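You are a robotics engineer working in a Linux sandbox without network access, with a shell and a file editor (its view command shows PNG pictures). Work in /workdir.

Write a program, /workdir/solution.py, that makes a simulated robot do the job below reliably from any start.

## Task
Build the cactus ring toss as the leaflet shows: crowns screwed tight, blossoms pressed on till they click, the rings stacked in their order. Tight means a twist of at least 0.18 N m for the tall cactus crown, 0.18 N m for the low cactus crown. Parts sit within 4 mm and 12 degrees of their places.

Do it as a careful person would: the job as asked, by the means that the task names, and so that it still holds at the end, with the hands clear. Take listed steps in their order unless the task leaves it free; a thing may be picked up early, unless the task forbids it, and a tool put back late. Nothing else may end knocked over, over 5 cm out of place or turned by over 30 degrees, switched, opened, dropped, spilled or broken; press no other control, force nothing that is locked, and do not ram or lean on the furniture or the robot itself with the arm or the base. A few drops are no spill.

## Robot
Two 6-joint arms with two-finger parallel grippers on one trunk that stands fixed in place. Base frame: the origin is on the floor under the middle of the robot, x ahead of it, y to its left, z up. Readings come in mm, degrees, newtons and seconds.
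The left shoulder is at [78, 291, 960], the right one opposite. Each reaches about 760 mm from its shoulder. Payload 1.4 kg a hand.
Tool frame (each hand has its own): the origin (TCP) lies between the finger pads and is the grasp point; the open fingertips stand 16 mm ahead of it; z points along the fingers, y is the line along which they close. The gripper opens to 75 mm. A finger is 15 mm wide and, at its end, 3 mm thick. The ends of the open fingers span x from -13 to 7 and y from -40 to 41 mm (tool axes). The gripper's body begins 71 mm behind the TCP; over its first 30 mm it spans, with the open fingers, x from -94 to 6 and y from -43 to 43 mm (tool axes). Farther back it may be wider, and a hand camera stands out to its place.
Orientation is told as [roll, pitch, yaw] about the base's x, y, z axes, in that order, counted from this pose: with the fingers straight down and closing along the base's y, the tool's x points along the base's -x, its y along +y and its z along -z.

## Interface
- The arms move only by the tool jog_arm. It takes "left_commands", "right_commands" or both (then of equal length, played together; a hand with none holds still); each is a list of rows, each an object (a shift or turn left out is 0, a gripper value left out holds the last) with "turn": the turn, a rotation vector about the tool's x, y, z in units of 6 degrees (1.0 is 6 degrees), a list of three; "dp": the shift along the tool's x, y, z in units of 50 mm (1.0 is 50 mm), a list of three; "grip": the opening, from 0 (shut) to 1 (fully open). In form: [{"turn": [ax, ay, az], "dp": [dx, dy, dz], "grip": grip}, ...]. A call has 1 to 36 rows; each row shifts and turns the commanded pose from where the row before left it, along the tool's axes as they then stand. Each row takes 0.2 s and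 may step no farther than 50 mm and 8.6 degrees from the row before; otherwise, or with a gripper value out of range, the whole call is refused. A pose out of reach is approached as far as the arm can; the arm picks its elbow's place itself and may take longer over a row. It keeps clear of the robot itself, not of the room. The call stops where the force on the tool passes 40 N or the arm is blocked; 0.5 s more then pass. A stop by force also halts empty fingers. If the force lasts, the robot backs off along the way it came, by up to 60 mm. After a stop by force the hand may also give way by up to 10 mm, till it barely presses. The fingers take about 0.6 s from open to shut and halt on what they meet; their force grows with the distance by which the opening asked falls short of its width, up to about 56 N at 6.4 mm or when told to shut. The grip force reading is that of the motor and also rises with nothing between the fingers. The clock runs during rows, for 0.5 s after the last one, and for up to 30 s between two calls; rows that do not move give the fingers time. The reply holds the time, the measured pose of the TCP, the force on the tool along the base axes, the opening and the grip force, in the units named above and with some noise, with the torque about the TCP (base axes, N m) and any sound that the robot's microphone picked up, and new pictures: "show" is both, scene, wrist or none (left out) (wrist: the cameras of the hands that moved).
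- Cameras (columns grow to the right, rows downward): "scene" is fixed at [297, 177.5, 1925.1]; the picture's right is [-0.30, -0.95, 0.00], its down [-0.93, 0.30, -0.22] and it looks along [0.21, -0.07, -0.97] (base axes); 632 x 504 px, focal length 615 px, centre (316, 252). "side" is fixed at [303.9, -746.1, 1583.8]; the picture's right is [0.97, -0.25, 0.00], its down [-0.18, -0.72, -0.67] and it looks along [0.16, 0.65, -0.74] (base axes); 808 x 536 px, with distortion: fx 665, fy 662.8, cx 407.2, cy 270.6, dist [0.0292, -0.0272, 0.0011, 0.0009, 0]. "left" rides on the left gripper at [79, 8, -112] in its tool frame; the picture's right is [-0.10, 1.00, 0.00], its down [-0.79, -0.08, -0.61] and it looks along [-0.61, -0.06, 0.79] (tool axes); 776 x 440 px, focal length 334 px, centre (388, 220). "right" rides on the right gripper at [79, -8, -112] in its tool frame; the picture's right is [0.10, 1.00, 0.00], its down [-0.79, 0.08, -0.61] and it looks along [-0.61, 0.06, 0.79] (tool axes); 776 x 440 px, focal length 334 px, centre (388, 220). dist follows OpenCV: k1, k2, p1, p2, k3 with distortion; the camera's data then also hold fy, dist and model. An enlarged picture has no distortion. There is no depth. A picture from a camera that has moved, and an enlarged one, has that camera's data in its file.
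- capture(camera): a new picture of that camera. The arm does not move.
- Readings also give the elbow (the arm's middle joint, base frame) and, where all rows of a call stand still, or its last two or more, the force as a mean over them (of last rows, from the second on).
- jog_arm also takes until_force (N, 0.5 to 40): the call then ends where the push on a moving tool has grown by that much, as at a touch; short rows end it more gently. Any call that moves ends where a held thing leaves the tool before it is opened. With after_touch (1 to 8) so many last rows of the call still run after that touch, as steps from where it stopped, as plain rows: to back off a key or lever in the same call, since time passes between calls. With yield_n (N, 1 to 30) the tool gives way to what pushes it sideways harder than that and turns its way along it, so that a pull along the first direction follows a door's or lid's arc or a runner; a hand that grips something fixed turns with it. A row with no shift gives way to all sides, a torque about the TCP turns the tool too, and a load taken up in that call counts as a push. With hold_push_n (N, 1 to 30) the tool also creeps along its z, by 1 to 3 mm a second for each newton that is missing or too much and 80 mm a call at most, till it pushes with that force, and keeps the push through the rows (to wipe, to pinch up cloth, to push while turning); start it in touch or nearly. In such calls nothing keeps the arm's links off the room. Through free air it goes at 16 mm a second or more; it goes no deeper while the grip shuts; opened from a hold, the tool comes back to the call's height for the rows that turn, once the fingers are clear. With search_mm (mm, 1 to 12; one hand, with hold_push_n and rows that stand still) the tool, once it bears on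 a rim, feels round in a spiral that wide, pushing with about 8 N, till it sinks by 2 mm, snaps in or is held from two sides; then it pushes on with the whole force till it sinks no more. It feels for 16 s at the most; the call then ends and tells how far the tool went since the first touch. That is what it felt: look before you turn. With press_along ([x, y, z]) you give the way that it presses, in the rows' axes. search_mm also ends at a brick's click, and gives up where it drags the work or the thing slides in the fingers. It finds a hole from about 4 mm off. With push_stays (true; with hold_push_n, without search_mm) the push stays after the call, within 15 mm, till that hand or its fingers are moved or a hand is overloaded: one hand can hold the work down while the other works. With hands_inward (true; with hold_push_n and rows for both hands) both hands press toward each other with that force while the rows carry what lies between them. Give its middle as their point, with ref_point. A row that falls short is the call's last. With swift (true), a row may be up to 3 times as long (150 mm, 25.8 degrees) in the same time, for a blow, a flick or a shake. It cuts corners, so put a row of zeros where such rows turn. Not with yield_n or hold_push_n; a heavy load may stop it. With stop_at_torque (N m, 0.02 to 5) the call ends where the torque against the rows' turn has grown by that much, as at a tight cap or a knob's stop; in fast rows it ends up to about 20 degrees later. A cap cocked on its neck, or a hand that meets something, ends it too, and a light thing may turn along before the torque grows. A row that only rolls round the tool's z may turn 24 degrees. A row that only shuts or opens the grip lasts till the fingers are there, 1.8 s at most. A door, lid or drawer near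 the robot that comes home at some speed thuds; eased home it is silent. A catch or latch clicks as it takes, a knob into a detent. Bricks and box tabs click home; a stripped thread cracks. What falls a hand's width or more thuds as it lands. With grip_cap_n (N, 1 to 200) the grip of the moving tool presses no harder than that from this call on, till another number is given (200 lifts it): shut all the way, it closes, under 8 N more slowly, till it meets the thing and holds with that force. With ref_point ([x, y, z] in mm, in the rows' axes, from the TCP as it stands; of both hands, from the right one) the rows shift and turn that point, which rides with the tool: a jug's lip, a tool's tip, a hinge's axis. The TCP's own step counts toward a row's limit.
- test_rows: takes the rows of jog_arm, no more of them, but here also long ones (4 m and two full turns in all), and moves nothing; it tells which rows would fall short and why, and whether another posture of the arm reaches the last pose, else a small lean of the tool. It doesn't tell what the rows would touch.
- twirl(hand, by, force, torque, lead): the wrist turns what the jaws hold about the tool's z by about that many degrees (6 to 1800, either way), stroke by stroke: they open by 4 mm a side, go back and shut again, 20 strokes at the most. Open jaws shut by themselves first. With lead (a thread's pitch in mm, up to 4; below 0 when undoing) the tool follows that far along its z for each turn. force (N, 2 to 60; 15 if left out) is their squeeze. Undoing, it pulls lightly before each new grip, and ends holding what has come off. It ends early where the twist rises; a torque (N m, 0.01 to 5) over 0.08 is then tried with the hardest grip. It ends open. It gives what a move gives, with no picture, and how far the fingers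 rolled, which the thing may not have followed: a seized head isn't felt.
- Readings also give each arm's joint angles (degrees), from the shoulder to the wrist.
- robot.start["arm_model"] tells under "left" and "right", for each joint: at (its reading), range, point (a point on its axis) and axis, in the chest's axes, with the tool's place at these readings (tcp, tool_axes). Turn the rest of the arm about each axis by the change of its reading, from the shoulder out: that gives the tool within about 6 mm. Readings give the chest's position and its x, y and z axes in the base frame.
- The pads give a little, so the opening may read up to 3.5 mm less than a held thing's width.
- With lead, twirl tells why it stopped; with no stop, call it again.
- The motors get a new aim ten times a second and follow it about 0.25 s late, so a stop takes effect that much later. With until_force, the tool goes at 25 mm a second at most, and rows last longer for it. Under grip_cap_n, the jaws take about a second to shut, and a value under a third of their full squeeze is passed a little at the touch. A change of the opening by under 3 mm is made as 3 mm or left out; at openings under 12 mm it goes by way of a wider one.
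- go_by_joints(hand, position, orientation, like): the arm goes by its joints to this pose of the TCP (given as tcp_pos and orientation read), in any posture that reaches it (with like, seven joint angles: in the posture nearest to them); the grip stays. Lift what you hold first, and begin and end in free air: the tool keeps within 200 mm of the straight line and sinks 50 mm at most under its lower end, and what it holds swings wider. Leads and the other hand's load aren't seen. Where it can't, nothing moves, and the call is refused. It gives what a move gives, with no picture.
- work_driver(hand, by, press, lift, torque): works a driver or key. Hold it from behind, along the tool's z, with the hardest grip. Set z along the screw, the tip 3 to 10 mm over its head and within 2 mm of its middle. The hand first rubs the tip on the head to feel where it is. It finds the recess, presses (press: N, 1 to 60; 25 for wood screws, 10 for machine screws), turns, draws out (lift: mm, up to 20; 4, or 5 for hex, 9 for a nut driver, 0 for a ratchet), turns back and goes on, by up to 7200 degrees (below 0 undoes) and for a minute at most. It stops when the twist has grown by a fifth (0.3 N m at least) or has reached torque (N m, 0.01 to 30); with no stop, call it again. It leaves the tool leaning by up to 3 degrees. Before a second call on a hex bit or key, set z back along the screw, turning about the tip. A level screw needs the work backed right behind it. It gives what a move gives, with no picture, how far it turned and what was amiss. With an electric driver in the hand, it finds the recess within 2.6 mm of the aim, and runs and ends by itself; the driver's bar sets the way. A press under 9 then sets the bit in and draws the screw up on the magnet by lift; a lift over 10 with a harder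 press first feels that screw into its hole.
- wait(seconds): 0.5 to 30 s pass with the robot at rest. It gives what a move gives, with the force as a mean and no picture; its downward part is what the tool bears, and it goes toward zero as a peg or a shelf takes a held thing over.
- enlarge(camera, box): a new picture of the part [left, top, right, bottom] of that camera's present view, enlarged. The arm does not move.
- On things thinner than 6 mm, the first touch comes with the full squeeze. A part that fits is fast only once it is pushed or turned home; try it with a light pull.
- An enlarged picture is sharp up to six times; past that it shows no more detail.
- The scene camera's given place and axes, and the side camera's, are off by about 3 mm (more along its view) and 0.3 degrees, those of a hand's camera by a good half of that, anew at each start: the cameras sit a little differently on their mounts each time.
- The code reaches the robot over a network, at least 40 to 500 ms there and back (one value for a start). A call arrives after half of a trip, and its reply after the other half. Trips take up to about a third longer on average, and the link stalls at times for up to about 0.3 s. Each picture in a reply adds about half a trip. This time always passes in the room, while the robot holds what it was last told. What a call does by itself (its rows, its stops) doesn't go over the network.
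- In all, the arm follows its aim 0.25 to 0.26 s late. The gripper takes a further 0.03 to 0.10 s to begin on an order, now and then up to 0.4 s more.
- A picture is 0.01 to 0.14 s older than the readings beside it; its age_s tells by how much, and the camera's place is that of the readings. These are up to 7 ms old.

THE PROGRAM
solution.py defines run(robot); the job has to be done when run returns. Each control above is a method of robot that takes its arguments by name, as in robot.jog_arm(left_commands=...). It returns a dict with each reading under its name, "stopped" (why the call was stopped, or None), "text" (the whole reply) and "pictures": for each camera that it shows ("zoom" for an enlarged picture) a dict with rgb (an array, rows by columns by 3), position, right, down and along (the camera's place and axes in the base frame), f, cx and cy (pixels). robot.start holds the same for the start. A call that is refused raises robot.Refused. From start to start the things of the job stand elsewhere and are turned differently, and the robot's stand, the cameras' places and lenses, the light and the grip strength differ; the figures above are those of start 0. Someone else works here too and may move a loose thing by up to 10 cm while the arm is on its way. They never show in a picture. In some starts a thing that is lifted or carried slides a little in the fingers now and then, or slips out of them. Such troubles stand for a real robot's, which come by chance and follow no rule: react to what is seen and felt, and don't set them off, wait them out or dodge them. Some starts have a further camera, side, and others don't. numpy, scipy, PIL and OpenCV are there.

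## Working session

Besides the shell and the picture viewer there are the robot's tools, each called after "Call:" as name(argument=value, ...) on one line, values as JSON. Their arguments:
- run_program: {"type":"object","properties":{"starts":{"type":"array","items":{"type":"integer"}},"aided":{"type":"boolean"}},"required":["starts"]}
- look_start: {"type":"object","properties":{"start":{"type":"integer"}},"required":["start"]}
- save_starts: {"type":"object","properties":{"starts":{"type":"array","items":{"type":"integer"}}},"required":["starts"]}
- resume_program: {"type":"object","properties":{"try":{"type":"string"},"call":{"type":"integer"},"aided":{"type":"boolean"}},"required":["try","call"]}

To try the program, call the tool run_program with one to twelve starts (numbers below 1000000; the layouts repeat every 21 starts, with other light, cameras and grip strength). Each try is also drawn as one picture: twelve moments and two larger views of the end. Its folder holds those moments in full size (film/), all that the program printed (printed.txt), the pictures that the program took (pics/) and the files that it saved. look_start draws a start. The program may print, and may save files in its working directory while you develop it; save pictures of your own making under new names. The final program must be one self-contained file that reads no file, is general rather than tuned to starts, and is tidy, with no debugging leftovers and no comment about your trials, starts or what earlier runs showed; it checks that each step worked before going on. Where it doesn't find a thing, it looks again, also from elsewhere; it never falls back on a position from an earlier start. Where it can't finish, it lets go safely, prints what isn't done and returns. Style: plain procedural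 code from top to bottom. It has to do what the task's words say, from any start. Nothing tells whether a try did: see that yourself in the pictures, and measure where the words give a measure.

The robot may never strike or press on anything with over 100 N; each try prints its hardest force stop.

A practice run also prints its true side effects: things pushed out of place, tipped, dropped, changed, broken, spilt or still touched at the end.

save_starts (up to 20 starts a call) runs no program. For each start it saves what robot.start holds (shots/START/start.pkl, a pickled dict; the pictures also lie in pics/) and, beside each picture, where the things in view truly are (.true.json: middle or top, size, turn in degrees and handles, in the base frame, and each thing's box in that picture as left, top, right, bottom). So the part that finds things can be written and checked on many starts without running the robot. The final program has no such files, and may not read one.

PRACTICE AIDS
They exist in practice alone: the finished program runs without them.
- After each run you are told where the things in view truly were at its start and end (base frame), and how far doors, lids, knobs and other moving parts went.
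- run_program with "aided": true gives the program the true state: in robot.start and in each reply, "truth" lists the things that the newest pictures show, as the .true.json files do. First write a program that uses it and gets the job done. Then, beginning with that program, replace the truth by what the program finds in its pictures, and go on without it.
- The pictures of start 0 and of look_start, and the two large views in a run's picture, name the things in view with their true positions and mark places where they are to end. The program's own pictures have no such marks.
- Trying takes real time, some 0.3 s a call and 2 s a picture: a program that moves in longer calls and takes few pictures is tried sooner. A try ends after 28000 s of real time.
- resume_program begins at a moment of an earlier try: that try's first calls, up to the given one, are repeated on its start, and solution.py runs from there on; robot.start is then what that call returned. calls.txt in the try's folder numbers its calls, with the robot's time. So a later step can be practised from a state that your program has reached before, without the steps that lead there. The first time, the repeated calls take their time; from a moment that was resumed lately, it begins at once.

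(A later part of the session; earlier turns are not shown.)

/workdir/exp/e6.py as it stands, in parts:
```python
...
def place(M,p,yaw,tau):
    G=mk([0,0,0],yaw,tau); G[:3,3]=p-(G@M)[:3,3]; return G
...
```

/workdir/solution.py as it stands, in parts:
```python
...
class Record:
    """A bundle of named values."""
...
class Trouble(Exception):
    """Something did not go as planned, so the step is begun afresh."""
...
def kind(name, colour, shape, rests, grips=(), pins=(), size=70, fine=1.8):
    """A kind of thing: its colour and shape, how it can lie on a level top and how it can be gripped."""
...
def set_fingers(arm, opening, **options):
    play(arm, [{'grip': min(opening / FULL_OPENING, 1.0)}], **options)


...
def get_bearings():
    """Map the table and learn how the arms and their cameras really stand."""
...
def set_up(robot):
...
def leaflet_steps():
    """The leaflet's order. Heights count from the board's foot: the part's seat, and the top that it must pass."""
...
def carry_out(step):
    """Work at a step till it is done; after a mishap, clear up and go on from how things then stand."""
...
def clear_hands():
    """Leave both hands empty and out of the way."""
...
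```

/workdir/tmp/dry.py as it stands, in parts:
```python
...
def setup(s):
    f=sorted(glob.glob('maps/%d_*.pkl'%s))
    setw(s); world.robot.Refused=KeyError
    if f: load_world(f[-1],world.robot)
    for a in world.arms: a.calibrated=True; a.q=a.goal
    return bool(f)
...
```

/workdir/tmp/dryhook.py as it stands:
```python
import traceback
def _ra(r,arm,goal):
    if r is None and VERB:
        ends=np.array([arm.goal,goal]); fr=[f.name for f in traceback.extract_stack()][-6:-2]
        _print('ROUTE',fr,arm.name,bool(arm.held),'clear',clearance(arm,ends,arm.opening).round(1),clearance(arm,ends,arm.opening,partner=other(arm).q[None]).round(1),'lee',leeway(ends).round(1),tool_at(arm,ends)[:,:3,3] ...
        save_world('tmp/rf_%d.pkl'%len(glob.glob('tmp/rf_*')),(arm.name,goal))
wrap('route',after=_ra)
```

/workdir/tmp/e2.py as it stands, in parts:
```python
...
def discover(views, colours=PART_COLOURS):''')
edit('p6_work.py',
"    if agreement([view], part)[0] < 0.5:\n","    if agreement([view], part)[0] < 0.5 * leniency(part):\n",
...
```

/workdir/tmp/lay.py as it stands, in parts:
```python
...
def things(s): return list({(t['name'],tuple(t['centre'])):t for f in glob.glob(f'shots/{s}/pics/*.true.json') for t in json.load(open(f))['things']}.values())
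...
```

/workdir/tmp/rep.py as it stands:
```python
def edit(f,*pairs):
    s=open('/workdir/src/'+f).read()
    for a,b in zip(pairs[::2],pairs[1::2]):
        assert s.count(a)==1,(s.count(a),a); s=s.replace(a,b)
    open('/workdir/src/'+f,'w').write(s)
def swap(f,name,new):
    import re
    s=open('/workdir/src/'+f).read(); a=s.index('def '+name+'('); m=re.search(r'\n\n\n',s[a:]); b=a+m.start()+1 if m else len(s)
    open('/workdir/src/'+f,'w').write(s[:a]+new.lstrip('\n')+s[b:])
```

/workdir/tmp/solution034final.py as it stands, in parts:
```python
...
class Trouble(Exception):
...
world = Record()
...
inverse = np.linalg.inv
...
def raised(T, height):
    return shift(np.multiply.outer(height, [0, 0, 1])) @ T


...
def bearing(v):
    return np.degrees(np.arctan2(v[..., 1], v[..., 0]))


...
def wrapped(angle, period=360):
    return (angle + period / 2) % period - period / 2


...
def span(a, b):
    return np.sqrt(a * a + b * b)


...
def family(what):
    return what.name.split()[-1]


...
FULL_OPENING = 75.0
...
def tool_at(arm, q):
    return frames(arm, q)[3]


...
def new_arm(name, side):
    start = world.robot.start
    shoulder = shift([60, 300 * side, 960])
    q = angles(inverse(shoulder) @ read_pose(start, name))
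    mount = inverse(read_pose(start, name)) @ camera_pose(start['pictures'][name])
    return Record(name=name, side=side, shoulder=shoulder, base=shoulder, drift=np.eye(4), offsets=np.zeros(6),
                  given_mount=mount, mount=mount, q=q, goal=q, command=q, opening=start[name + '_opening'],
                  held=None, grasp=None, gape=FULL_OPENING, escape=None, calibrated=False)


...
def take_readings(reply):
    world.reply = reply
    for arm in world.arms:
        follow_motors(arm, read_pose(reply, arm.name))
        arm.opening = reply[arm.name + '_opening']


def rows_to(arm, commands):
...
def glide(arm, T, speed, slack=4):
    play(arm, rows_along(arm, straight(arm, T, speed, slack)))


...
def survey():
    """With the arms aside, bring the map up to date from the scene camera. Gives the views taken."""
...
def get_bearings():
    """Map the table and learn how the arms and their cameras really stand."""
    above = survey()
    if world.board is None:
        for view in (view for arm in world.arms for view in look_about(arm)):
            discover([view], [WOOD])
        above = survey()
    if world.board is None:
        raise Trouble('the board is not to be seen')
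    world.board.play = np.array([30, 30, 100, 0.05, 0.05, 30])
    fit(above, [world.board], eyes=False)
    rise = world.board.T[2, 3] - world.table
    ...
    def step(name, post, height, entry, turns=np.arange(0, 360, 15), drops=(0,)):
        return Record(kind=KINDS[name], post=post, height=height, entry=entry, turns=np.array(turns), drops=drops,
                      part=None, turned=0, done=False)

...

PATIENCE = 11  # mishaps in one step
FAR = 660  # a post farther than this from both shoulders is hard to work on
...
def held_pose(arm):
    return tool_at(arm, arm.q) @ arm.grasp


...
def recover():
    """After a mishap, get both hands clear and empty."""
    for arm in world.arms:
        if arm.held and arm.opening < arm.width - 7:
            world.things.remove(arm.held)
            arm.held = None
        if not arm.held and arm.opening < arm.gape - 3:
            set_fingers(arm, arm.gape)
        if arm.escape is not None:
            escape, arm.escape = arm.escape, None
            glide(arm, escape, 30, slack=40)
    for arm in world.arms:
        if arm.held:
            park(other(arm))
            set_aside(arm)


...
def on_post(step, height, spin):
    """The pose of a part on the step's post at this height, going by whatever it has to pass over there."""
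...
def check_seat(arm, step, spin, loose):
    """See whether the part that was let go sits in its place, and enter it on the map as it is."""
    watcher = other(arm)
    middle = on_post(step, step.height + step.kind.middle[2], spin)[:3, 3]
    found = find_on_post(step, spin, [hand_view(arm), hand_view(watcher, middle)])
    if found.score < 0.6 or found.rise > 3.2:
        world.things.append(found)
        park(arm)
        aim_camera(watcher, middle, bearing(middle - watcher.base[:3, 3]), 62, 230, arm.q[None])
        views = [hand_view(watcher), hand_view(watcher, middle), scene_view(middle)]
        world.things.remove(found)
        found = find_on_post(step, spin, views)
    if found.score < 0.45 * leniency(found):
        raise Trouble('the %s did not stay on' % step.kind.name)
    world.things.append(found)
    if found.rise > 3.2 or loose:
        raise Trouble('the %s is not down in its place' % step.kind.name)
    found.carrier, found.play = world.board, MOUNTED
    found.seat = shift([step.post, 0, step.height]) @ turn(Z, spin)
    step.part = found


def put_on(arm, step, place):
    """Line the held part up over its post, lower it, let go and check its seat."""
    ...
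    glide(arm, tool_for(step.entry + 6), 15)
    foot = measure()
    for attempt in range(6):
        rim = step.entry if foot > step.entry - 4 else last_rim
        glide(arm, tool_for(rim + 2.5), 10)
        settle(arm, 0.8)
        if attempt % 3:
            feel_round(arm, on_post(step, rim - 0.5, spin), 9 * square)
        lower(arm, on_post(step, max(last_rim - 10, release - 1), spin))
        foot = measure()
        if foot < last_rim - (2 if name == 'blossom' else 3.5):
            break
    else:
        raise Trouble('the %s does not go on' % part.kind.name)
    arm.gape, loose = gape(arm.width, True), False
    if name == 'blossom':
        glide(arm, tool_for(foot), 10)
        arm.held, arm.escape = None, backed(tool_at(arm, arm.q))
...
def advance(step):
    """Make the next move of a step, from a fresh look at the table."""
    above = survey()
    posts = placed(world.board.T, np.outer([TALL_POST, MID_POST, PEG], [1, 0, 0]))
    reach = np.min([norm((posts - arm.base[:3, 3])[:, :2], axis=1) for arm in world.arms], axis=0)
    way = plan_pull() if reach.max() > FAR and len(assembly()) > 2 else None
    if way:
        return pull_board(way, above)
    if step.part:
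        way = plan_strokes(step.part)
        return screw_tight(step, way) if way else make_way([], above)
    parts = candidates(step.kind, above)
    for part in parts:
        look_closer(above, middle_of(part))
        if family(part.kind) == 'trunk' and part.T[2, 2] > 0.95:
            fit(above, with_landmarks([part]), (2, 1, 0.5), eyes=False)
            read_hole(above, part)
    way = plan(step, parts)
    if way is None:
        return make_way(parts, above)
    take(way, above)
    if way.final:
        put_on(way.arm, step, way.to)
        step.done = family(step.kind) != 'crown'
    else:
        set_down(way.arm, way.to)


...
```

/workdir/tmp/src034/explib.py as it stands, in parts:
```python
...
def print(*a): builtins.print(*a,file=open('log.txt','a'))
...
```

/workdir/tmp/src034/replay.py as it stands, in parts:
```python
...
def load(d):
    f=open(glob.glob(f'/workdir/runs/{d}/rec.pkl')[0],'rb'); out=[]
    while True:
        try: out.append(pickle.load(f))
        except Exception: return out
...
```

View /workdir/tmp/b.png

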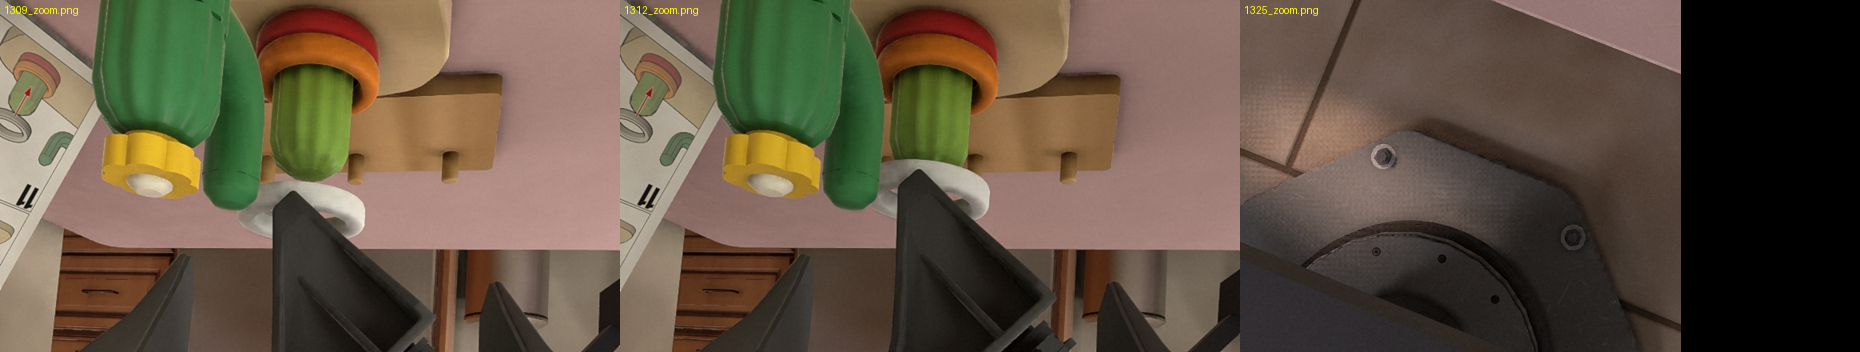

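View /workdir/tmp/a.png

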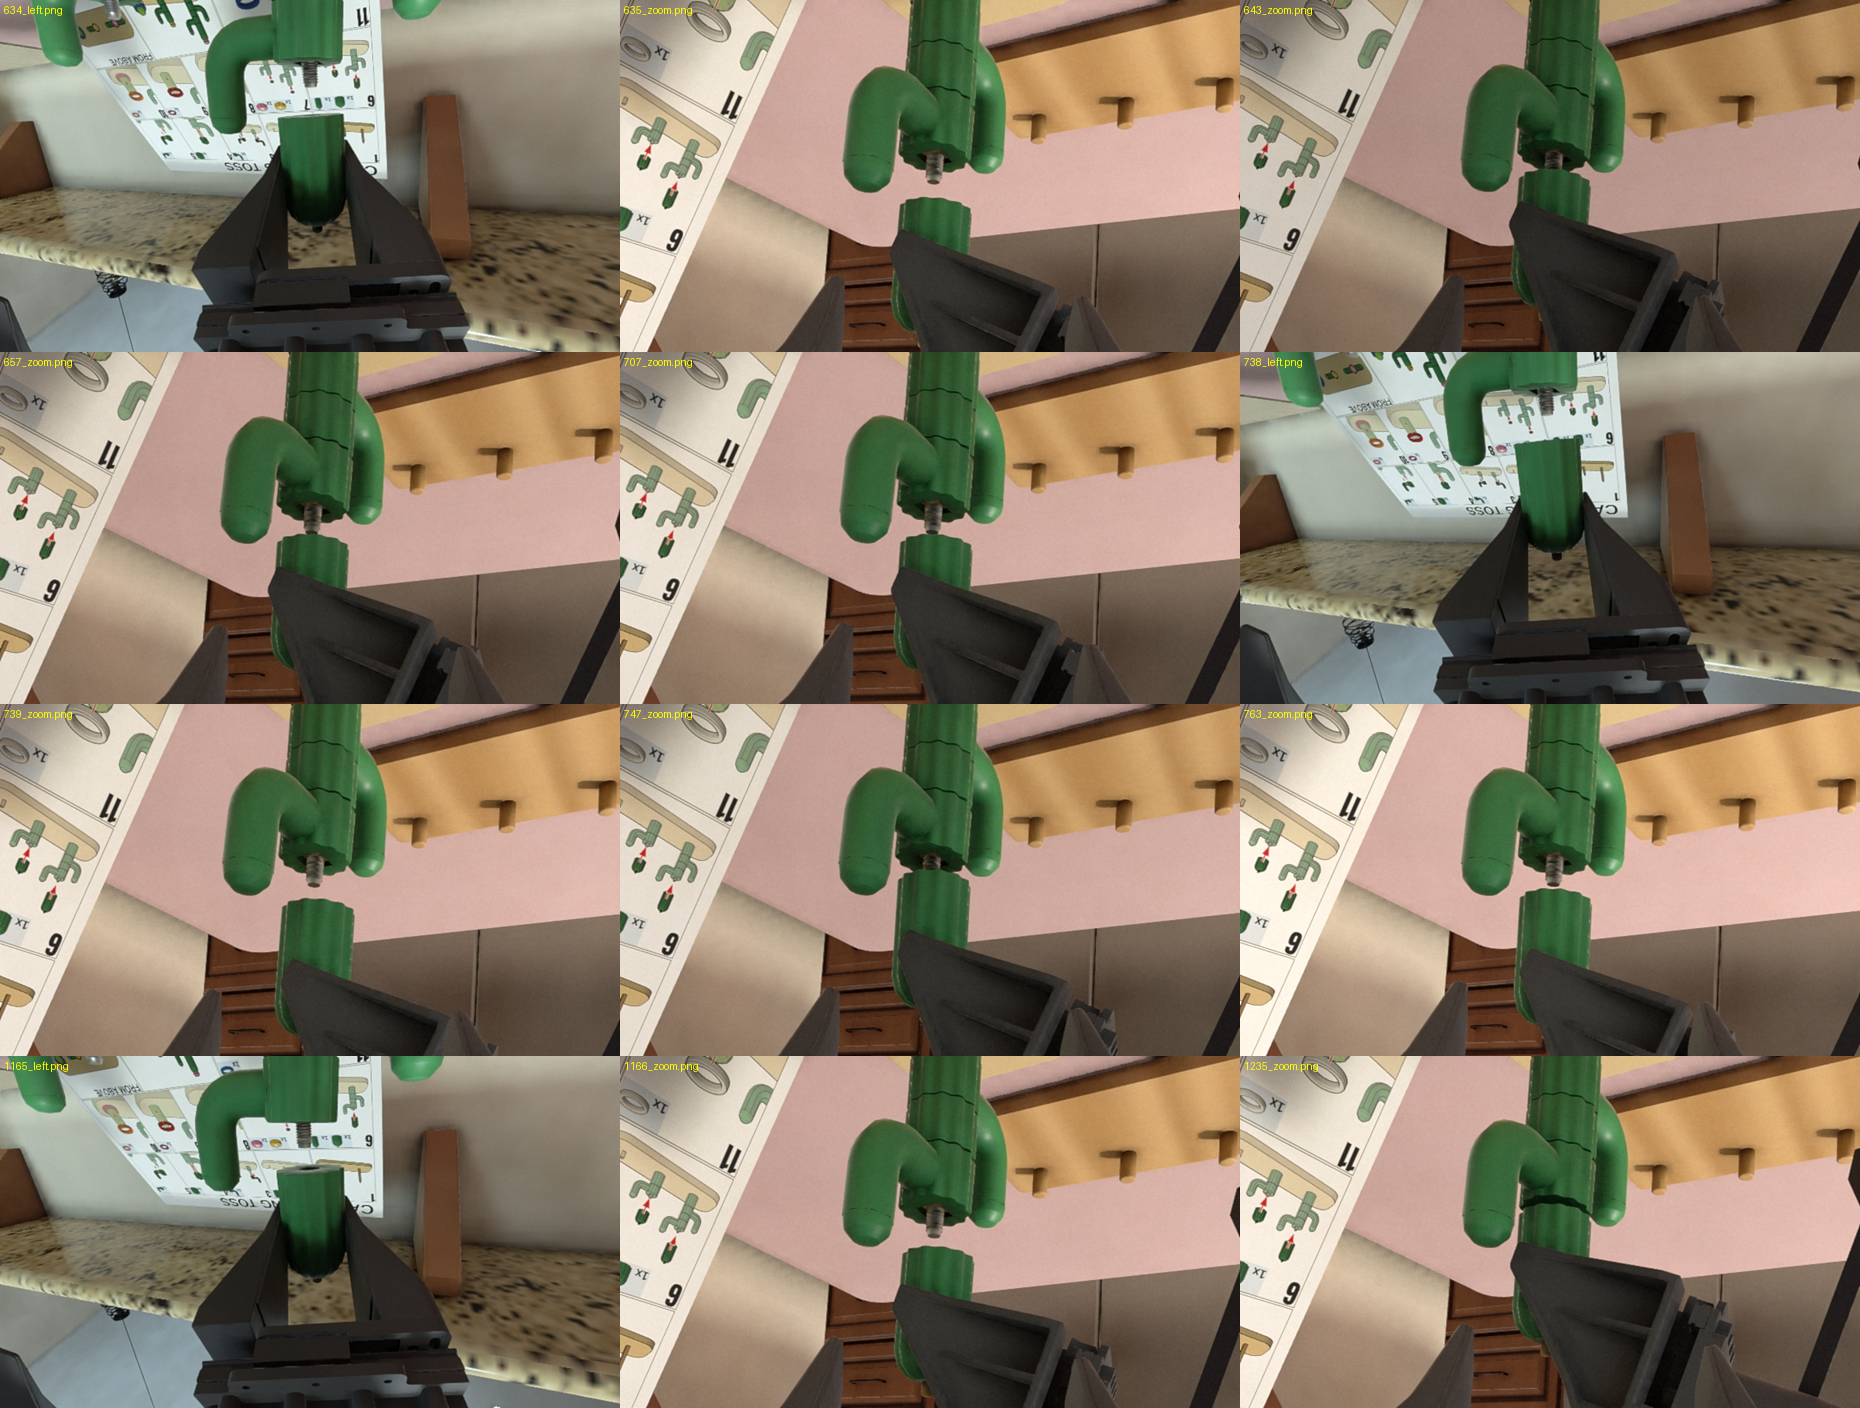

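```bash
cd /workdir; python - <<'E'
import json,glob,os,numpy as np
def show(d,h,a,b):
    for f in sorted(glob.glob(f'runs/{d}/pics/*_{h}.json'),key=lambda f:int(os.path.basename(f).split('_')[0])):
        k=int(os.path.basename(f).split('_')[0])
        if a<=k<=b:
            j=json.load(open(f)); R=np.column_stack([j['right'],j['down'],j['along']])
            sg=1 if h=='left' else -1
            M=np.column_stack([[-.1*sg,1,0],[-.79,-.08*sg,-.61],[-.61,-.06*sg,.79]]); T=R@M.T
            print(k,(np.array(j['position'])-T@[79,8*sg,-112]).round(1),end=' | ')
    print('\n')
show('035_start246','left',630,816); show('035_start246','left',1160,1236); show('035_start236','right',830,1012); show('035_start236','right',1145,1170)
E
diff <(sed -n '/^def settle/,/^def set_f/p' tmp/src033/p3_arms.py) <(sed -n '/^def settle/,/^def set_f/p' src/p3_arms.py); grep -c "does not go on" runs/0[23]*/printed.txt | grep -v ':0'
```

```text
631 [542.9 130.7 941.9] | 634 [543.3 131.2 931.1] | 642 [543.1 130.1 918.6] | 656 [543.6 131.3 924.2] | 669 [543.1 130.8 922.8] | 677 [542.5 130.1 917.9] | 691 [542.3 131.8 925.2] | 706 [542.3 131.5 924.4] | 712 [391.7 154.1 788.1] | 723 [403.  122.6 811.2] | 735 [540.8 131.7 953.9] | 738 [536.2 130.1 943.7] | 746 [537.4 132.4 930.8] | 762 [538.3 133.4 937.9] | 776 [538.  133.6 934.3] | 785 [537.8 133.5 930.7] | 799 [538.3 134.3 936.3] | 814 [538.  134.5 936.6] | 

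1162 [541.2 134.2 939.6] | 1165 [541.7 135.  929.8] | 1173 [541.3 132.6 920.1] | 1186 [541.8 133.  919.2] | 1199 [542.5 133.7 920.4] | 1207 [542.5 133.  918.8] | 1221 [542.7 132.8 915.9] | 1234 [541.7 131.8 911.6] | 

833 [600.8 -83.9 860.2] | 836 [596.1 -86.2 844.2] | 844 [598.7 -85.3 839.9] | 860 [597.9 -84.4 840.7] | 873 [598.5 -83.5 840.7] | 880 [596.7 -83.3 841. ] | 895 [598.5 -85.2 840.8] | 911 [595.9 -84.2 841.4] | 917 [ 452.2 -101.8  786. ] | 929 [447.2 -87.2 799.8] | 938 [598.8 -82.6 861.4] | 941 [595.9 -84.3 848.8] | 947 [597.1 -82.9 843. ] | 962 [593.5 -85.  842.5] | 978 [593.2 -86.6 842.5] | 985 [589.2 -85.2 841.8] | 998 [587.3 -86.1 839.6] | 1009 [585.2 -86.5 836.3] | 

1147 [593.3 -81.6 857.2] | 1150 [597.6 -87.1 847. ] | 1156 [598.3 -84.5 842.6] | 1168 [597.2 -83.4 836.2] | 

3c3
<     for _ in range(3):
---
>     for attempt in range(5):
5c5
<         if norm(step[:3] * [1, 1, 0.7]) < tolerance:
---
>         if norm(step[:3] * [1, 1, 0.7]) < tolerance or attempt > 2 and step[2] > -1.5:
9c9
<         lead = np.maximum(way * (arm.command - arm.goal + 0.8 * lack), way * (0.75 * way * LAG - SAG))
---
>         lead = np.maximum(way * (arm.command - arm.goal + 0.8 * lack), way * (0.75 * 0.8 ** attempt * way * LAG - SAG))
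runs/034_start154/printed.txt:1
runs/035_start236/printed.txt:3
runs/035_start246/printed.txt:6
```

```bash
cd /workdir; python - <<'E'
import glob,os,time,collections
R=collections.defaultdict(list)
for d in sorted(glob.glob('runs/0*_start*')):
    try:
        n=sum(1 for _ in open(d+'/calls.txt')); fs=[os.path.getmtime(f) for f in glob.glob(d+'/*')+glob.glob(d+'/pics/*')[:4000]]
        R[d[5:8]].append((d.split('start')[1],n,min(fs),max(fs)))
    except Exception as e: pass
for k in sorted(R)[-17:]:
    t0=min(r[2] for r in R[k])
    print(k,len(R[k]),time.strftime('%H:%M',time.gmtime(t0)),' '.join('%d:%.0f-%.0f'%(n,(a-t0)/60,(b-t0)/60) for s,n,a,b in R[k]))
E
```

```text
018 1 00:00 64:0-29973002
019 6 00:00 198:0-29973082 173:0-29973082 128:0-29973079 136:0-29973079 217:0-29973084 261:0-29973084
020 3 00:00 127:0-29973132 119:0-29973130 312:0-29973141
021 1 00:00 265:0-29973158
022 4 00:00 452:0-29973192 181:0-29973173 172:0-29973173 190:0-29973173
023 1 00:00 190:0-29973215
024 6 00:00 1089:0-29973311 1157:0-29973315 249:0-29973257 752:0-29973289 721:0-29973286 708:0-29973287
025 8 00:00 115:0-29973363 130:0-29973363 112:0-29973363 120:0-29973364 61:0-29973360 81:0-29973361 65:0-29973361 62:0-29973360
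026 9 00:00 168:0-29973394 82:0-29973389 140:0-29973392 141:0-29973392 101:0-29973389 84:0-29973389 180:0-29973394 143:0-29973392 107:0-29973391
027 12 00:00 874:0-29973453 1095:0-29973469 1201:0-29973475 1070:0-29973472 1096:0-29973475 1217:0-29973482 1049:0-29973474 1032:0-29973464 1051:0-29973469 1177:0-29973473 1024:0-29973465 1283:0-29973479
028 3 00:00 192:0-29973508 182:0-29973508 179:0-29973508
029 1 00:00 908:0-29973555
030 12 00:00 1176:0-29973627 1251:0-29973634 1601:0-29973646 1262:0-29973631 1066:0-29973625 1232:0-29973629 1155:0-29973624 1209:0-29973629 1199:0-29973628 1270:0-29973631 1293:0-29973634 2343:0-29973719
032 12 00:00 51:0-29973755 48:0-29973754 46:0-29973753 48:0-29973754 45:0-29973753 48:0-29973751 49:0-29973754 47:0-29973750 45:0-29973754 49:0-29973754 49:0-29973753 48:0-29973754
033 12 00:00 1163:0-29973851 1345:0-29973867 1450:0-29973892 1089:0-29973849 1130:0-29973856 1519:0-29973885 1359:0-29973867 1131:0-29973848 1222:0-29973849 1355:0-29973863 1112:0-29973848 744:0-29973825
034 12 00:00 1448:0-29974029 1258:0-29974008 1112:0-29974007 1274:0-29974010 1492:0-29974024 1240:0-29974011 1125:0-29974000 1301:0-29974008 1087:0-29973997 1184:0-29974001 1186:0-29973999 1241:0-29974004
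035 12 00:00 1220:0-29974126 1670:0-29974173 1317:0-29974126 1239:0-29974112 1234:0-29974119 1247:0-29974126 2049:0-29974184 1361:0-29974118 1295:0-29974116 1403:0-29974152 1300:0-29974123 1251:0-29974130
```

```bash
cd /workdir; cat > tmp/e4.py <<'E'
import sys; sys.path.insert(0,'tmp')
from rep import *
edit('p3_arms.py',"held=None, grasp=None, gape=FULL_OPENING, escape=None, calibrated=False)","held=None, grasp=None, lost=None, gape=FULL_OPENING, escape=None, calibrated=False)")
swap('p6_work.py','lower','''
def lower(arm, place, stride=4, insist=0):
    """Lower the held part straight to this pose, a stride at a time. Tells whether nothing held it up.

    insist: how much farther the hand is sent, since its own joints' friction may be what holds it up.
    """
    height = (tool_at(arm, arm.goal) @ arm.grasp)[2, 3] - place[2, 3]
    for left in np.linspace(height, -insist, int(abs(height + insist) / stride) + 2)[1:]:
        glide(arm, raised(place, left) @ inverse(arm.grasp), 2.5 * stride)
        if held_pose(arm)[2, 3] - place[2, 3] - left > (stride if left else 4) + insist:
            return False
    return True
''')
edit('p6_work.py',
"        lower(arm, on_post(step, max(last_rim - 10, release - 1), spin))\n",
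"        lower(arm, on_post(step, max(last_rim - 10, release - 1), spin), insist=10 * (attempt > 2))\n",
"""            world.things.remove(arm.held)
            arm.held = None
""","""            world.things.remove(arm.held)
            arm.held, arm.lost = None, held_pose(arm)
""",
"""    step.part = found

""","""    step.part, step.done = found, family(step.kind) != 'crown'


def check_slip(arm, step):
    \"\"\"A part that has slipped from the fingers over its post may have dropped into its place.\"\"\"
    relative, arm.lost = inverse(world.board.T) @ arm.lost, None
    if span(relative[0, 3] - step.post, relative[1, 3]) < 15:
        spin = step.turns[np.abs(wrapped(step.turns - bearing(relative[:3, 0]))).argmin()]
        check_seat(arm, step, spin, family(step.kind) == 'blossom')

""",
"""    above = survey()
    posts =""","""    for arm in world.arms:
        if arm.lost is not None:
            return check_slip(arm, step)
    above = survey()
    posts =""",
"""        put_on(way.arm, step, way.to)
        step.done = family(step.kind) != 'crown'
""","""        put_on(way.arm, step, way.to)
""",
"PATIENCE = 11 ","PATIENCE = 15 ")
E
python tmp/e4.py; diff -r tmp/src034 src -x __pycache__; cmp solution.py tmp/solution034final.py && echo 'solution.py still the tested one'
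```

```text
diff -r -x __pycache__ tmp/src034/p3_arms.py src/p3_arms.py
78c78
<                   held=None, grasp=None, gape=FULL_OPENING, escape=None, calibrated=False)
---
>                   held=None, grasp=None, lost=None, gape=FULL_OPENING, escape=None, calibrated=False)
diff -r -x __pycache__ tmp/src034/p6_work.py src/p6_work.py
5c5
< PATIENCE = 11  # mishaps in one step
---
> PATIENCE = 15  # mishaps in one step
166c166
<             arm.held = None
---
>             arm.held, arm.lost = None, held_pose(arm)
200,201c200,204
< def lower(arm, place, stride=4):
<     """Lower the held part straight to this pose, a stride at a time. Tells whether nothing held it up."""
---
> def lower(arm, place, stride=4, insist=0):
>     """Lower the held part straight to this pose, a stride at a time. Tells whether nothing held it up.
> 
>     insist: how much farther the hand is sent, since its own joints' friction may be what holds it up.
>     """
203c206
<     for left in np.linspace(height, 0, int(abs(height) / stride) + 2)[1:]:
---
>     for left in np.linspace(height, -insist, int(abs(height + insist) / stride) + 2)[1:]:
205c208
<         if held_pose(arm)[2, 3] - place[2, 3] - left > (stride if left else 4):
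---
>         if held_pose(arm)[2, 3] - place[2, 3] - left > (stride if left else 4) + insist:
285c288,296
<     step.part = found
---
>     step.part, step.done = found, family(step.kind) != 'crown'
> 
> 
> def check_slip(arm, step):
>     """A part that has slipped from the fingers over its post may have dropped into its place."""
>     relative, arm.lost = inverse(world.board.T) @ arm.lost, None
>     if span(relative[0, 3] - step.post, relative[1, 3]) < 15:
>         spin = step.turns[np.abs(wrapped(step.turns - bearing(relative[:3, 0]))).argmin()]
>         check_seat(arm, step, spin, family(step.kind) == 'blossom')
319c330
<         lower(arm, on_post(step, max(last_rim - 10, release - 1), spin))
---
>         lower(arm, on_post(step, max(last_rim - 10, release - 1), spin), insist=10 * (attempt > 2))
475a487,489
>     for arm in world.arms:
>         if arm.lost is not None:
>             return check_slip(arm, step)
497d510
<         step.done = family(step.kind) != 'crown'
solution.py still the tested one
```

```bash
cd /workdir; cat > tmp/t_slip.py <<'E'


_lower, _feel, _glide, _take = lower, feel_round, glide, take
STAGE = Record(mode=None, insisted=False)


def drop(arm):
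    STAGE.mode = None
    set_fingers(arm, min(arm.width + 12, 75)); set_fingers(arm, 0, grip_cap_n=12)
    raise Trouble('STAGED drop, opening %.0f' % arm.opening)


def lower(arm, place, stride=4, insist=0):
    if STAGE.mode == 'early':
        drop(arm)
    if STAGE.mode == 'stiff' and stride == 4:
        if not insist:
            return False
        STAGE.insisted = True
    done = _lower(arm, place, stride, insist)
    if insist:
        print('  insisted', done, round(held_pose(arm)[2, 3] - place[2, 3], 1))
    if STAGE.mode == 'late':
        drop(arm)
    return done


def feel_round(*a, **k):
    if STAGE.mode != 'stiff' or STAGE.insisted:
        _feel(*a, **k)


def take(way, above):
    _take(way, above)
    if STAGE.mode == 'lift':
        drop(way.arm)


def run(robot):
    set_up(robot)
    steps = leaflet_steps()
    get_bearings()
    variant = int(round(abs(robot.start['left_tcp_pos'][0] + robot.start['right_tcp_pos'][1]) * 10)) % 4
    script = [[(1, 'late'), (3, None), (7, 'stiff')],
              [(10, 'stiff'), (11, 'early'), (12, None), (13, 'early')],
              [(1, 'stiff'), (3, 'late'), (7, 'stiff')],
              [(10, 'late'), (11, 'lift'), (12, 'stiff'), (13, 'late')]][variant]
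    print('variant', variant, script)
    for k, mode in script:
        if world.reply['t'] > 720:
            break
        STAGE.mode, STAGE.insisted, step = mode, False, steps[k]
        globals()['screw_tight'] = lambda step, way: setattr(step, 'done', True)
        carry_out(step)
        print('step', k, step.kind.name, mode, 'done', step.done, 't', round(world.reply['t']))
        if not step.done:
            break
    clear_hands()
    raise SystemError('end of staged test')


PATIENCE = 2
_advance = advance


def advance(step):
    if world.reply['t'] > 880:
        raise Trouble('test time is up')
    _advance(step)
E
cat src/p[0-9]*.py tmp/t_slip.py > tmp/staged.py; python -m py_compile tmp/staged.py; cat src/p[0-9]*.py > tmp/solution036final.py; echo "exec(open('/workdir/tmp/staged.py').read())" > solution.py
timeout 200 python tmp/dry.py 14 2>&1 | sed 's/{the [a-z]* crown turns h[a]*}//g'
```

```text
Traceback (most recent call last):
  File "/workdir/tmp/dry.py", line 65, in <module>
    OUT.append(' %d:'%k); carry_out(STEP)
                          ~~~~~~~~~^^^^^^
  File "<string>", line 2246, in carry_out
  File "/workdir/tmp/dry.py", line 48, in advance
    _adv(st)
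    ~~~~^^^^
  File "<string>", line 2211, in advance
AttributeError: 'Record' object has no attribute 'lost'
```

```bash
cd /workdir; sed -i 's/a.calibrated=True; a.q=a.goal/a.calibrated=True; a.q=a.goal; a.lost=None/' tmp/dry.py; timeout 200 python tmp/dry.py 14 2>&1 | sed 's/{the [a-z]* crown turns h[a]*}//g'
```

```text
14 * 504  0:l55/54 1:r38/36 2:r39>r30/60 3:r37/60 4:l29/30 5:r14>r30/60 6:r18/72[r36,80][r36,80][r36,80]FAIL 7:r34/54[r42,30][r42,30][r42,30]FAIL 8:r47/48 9:r29/30 10:l50>r36/36 11:r18/18v9 12:r17/18 13:r48/48v9 14:r36/36v9 | sim 1766s cpu 55s
```

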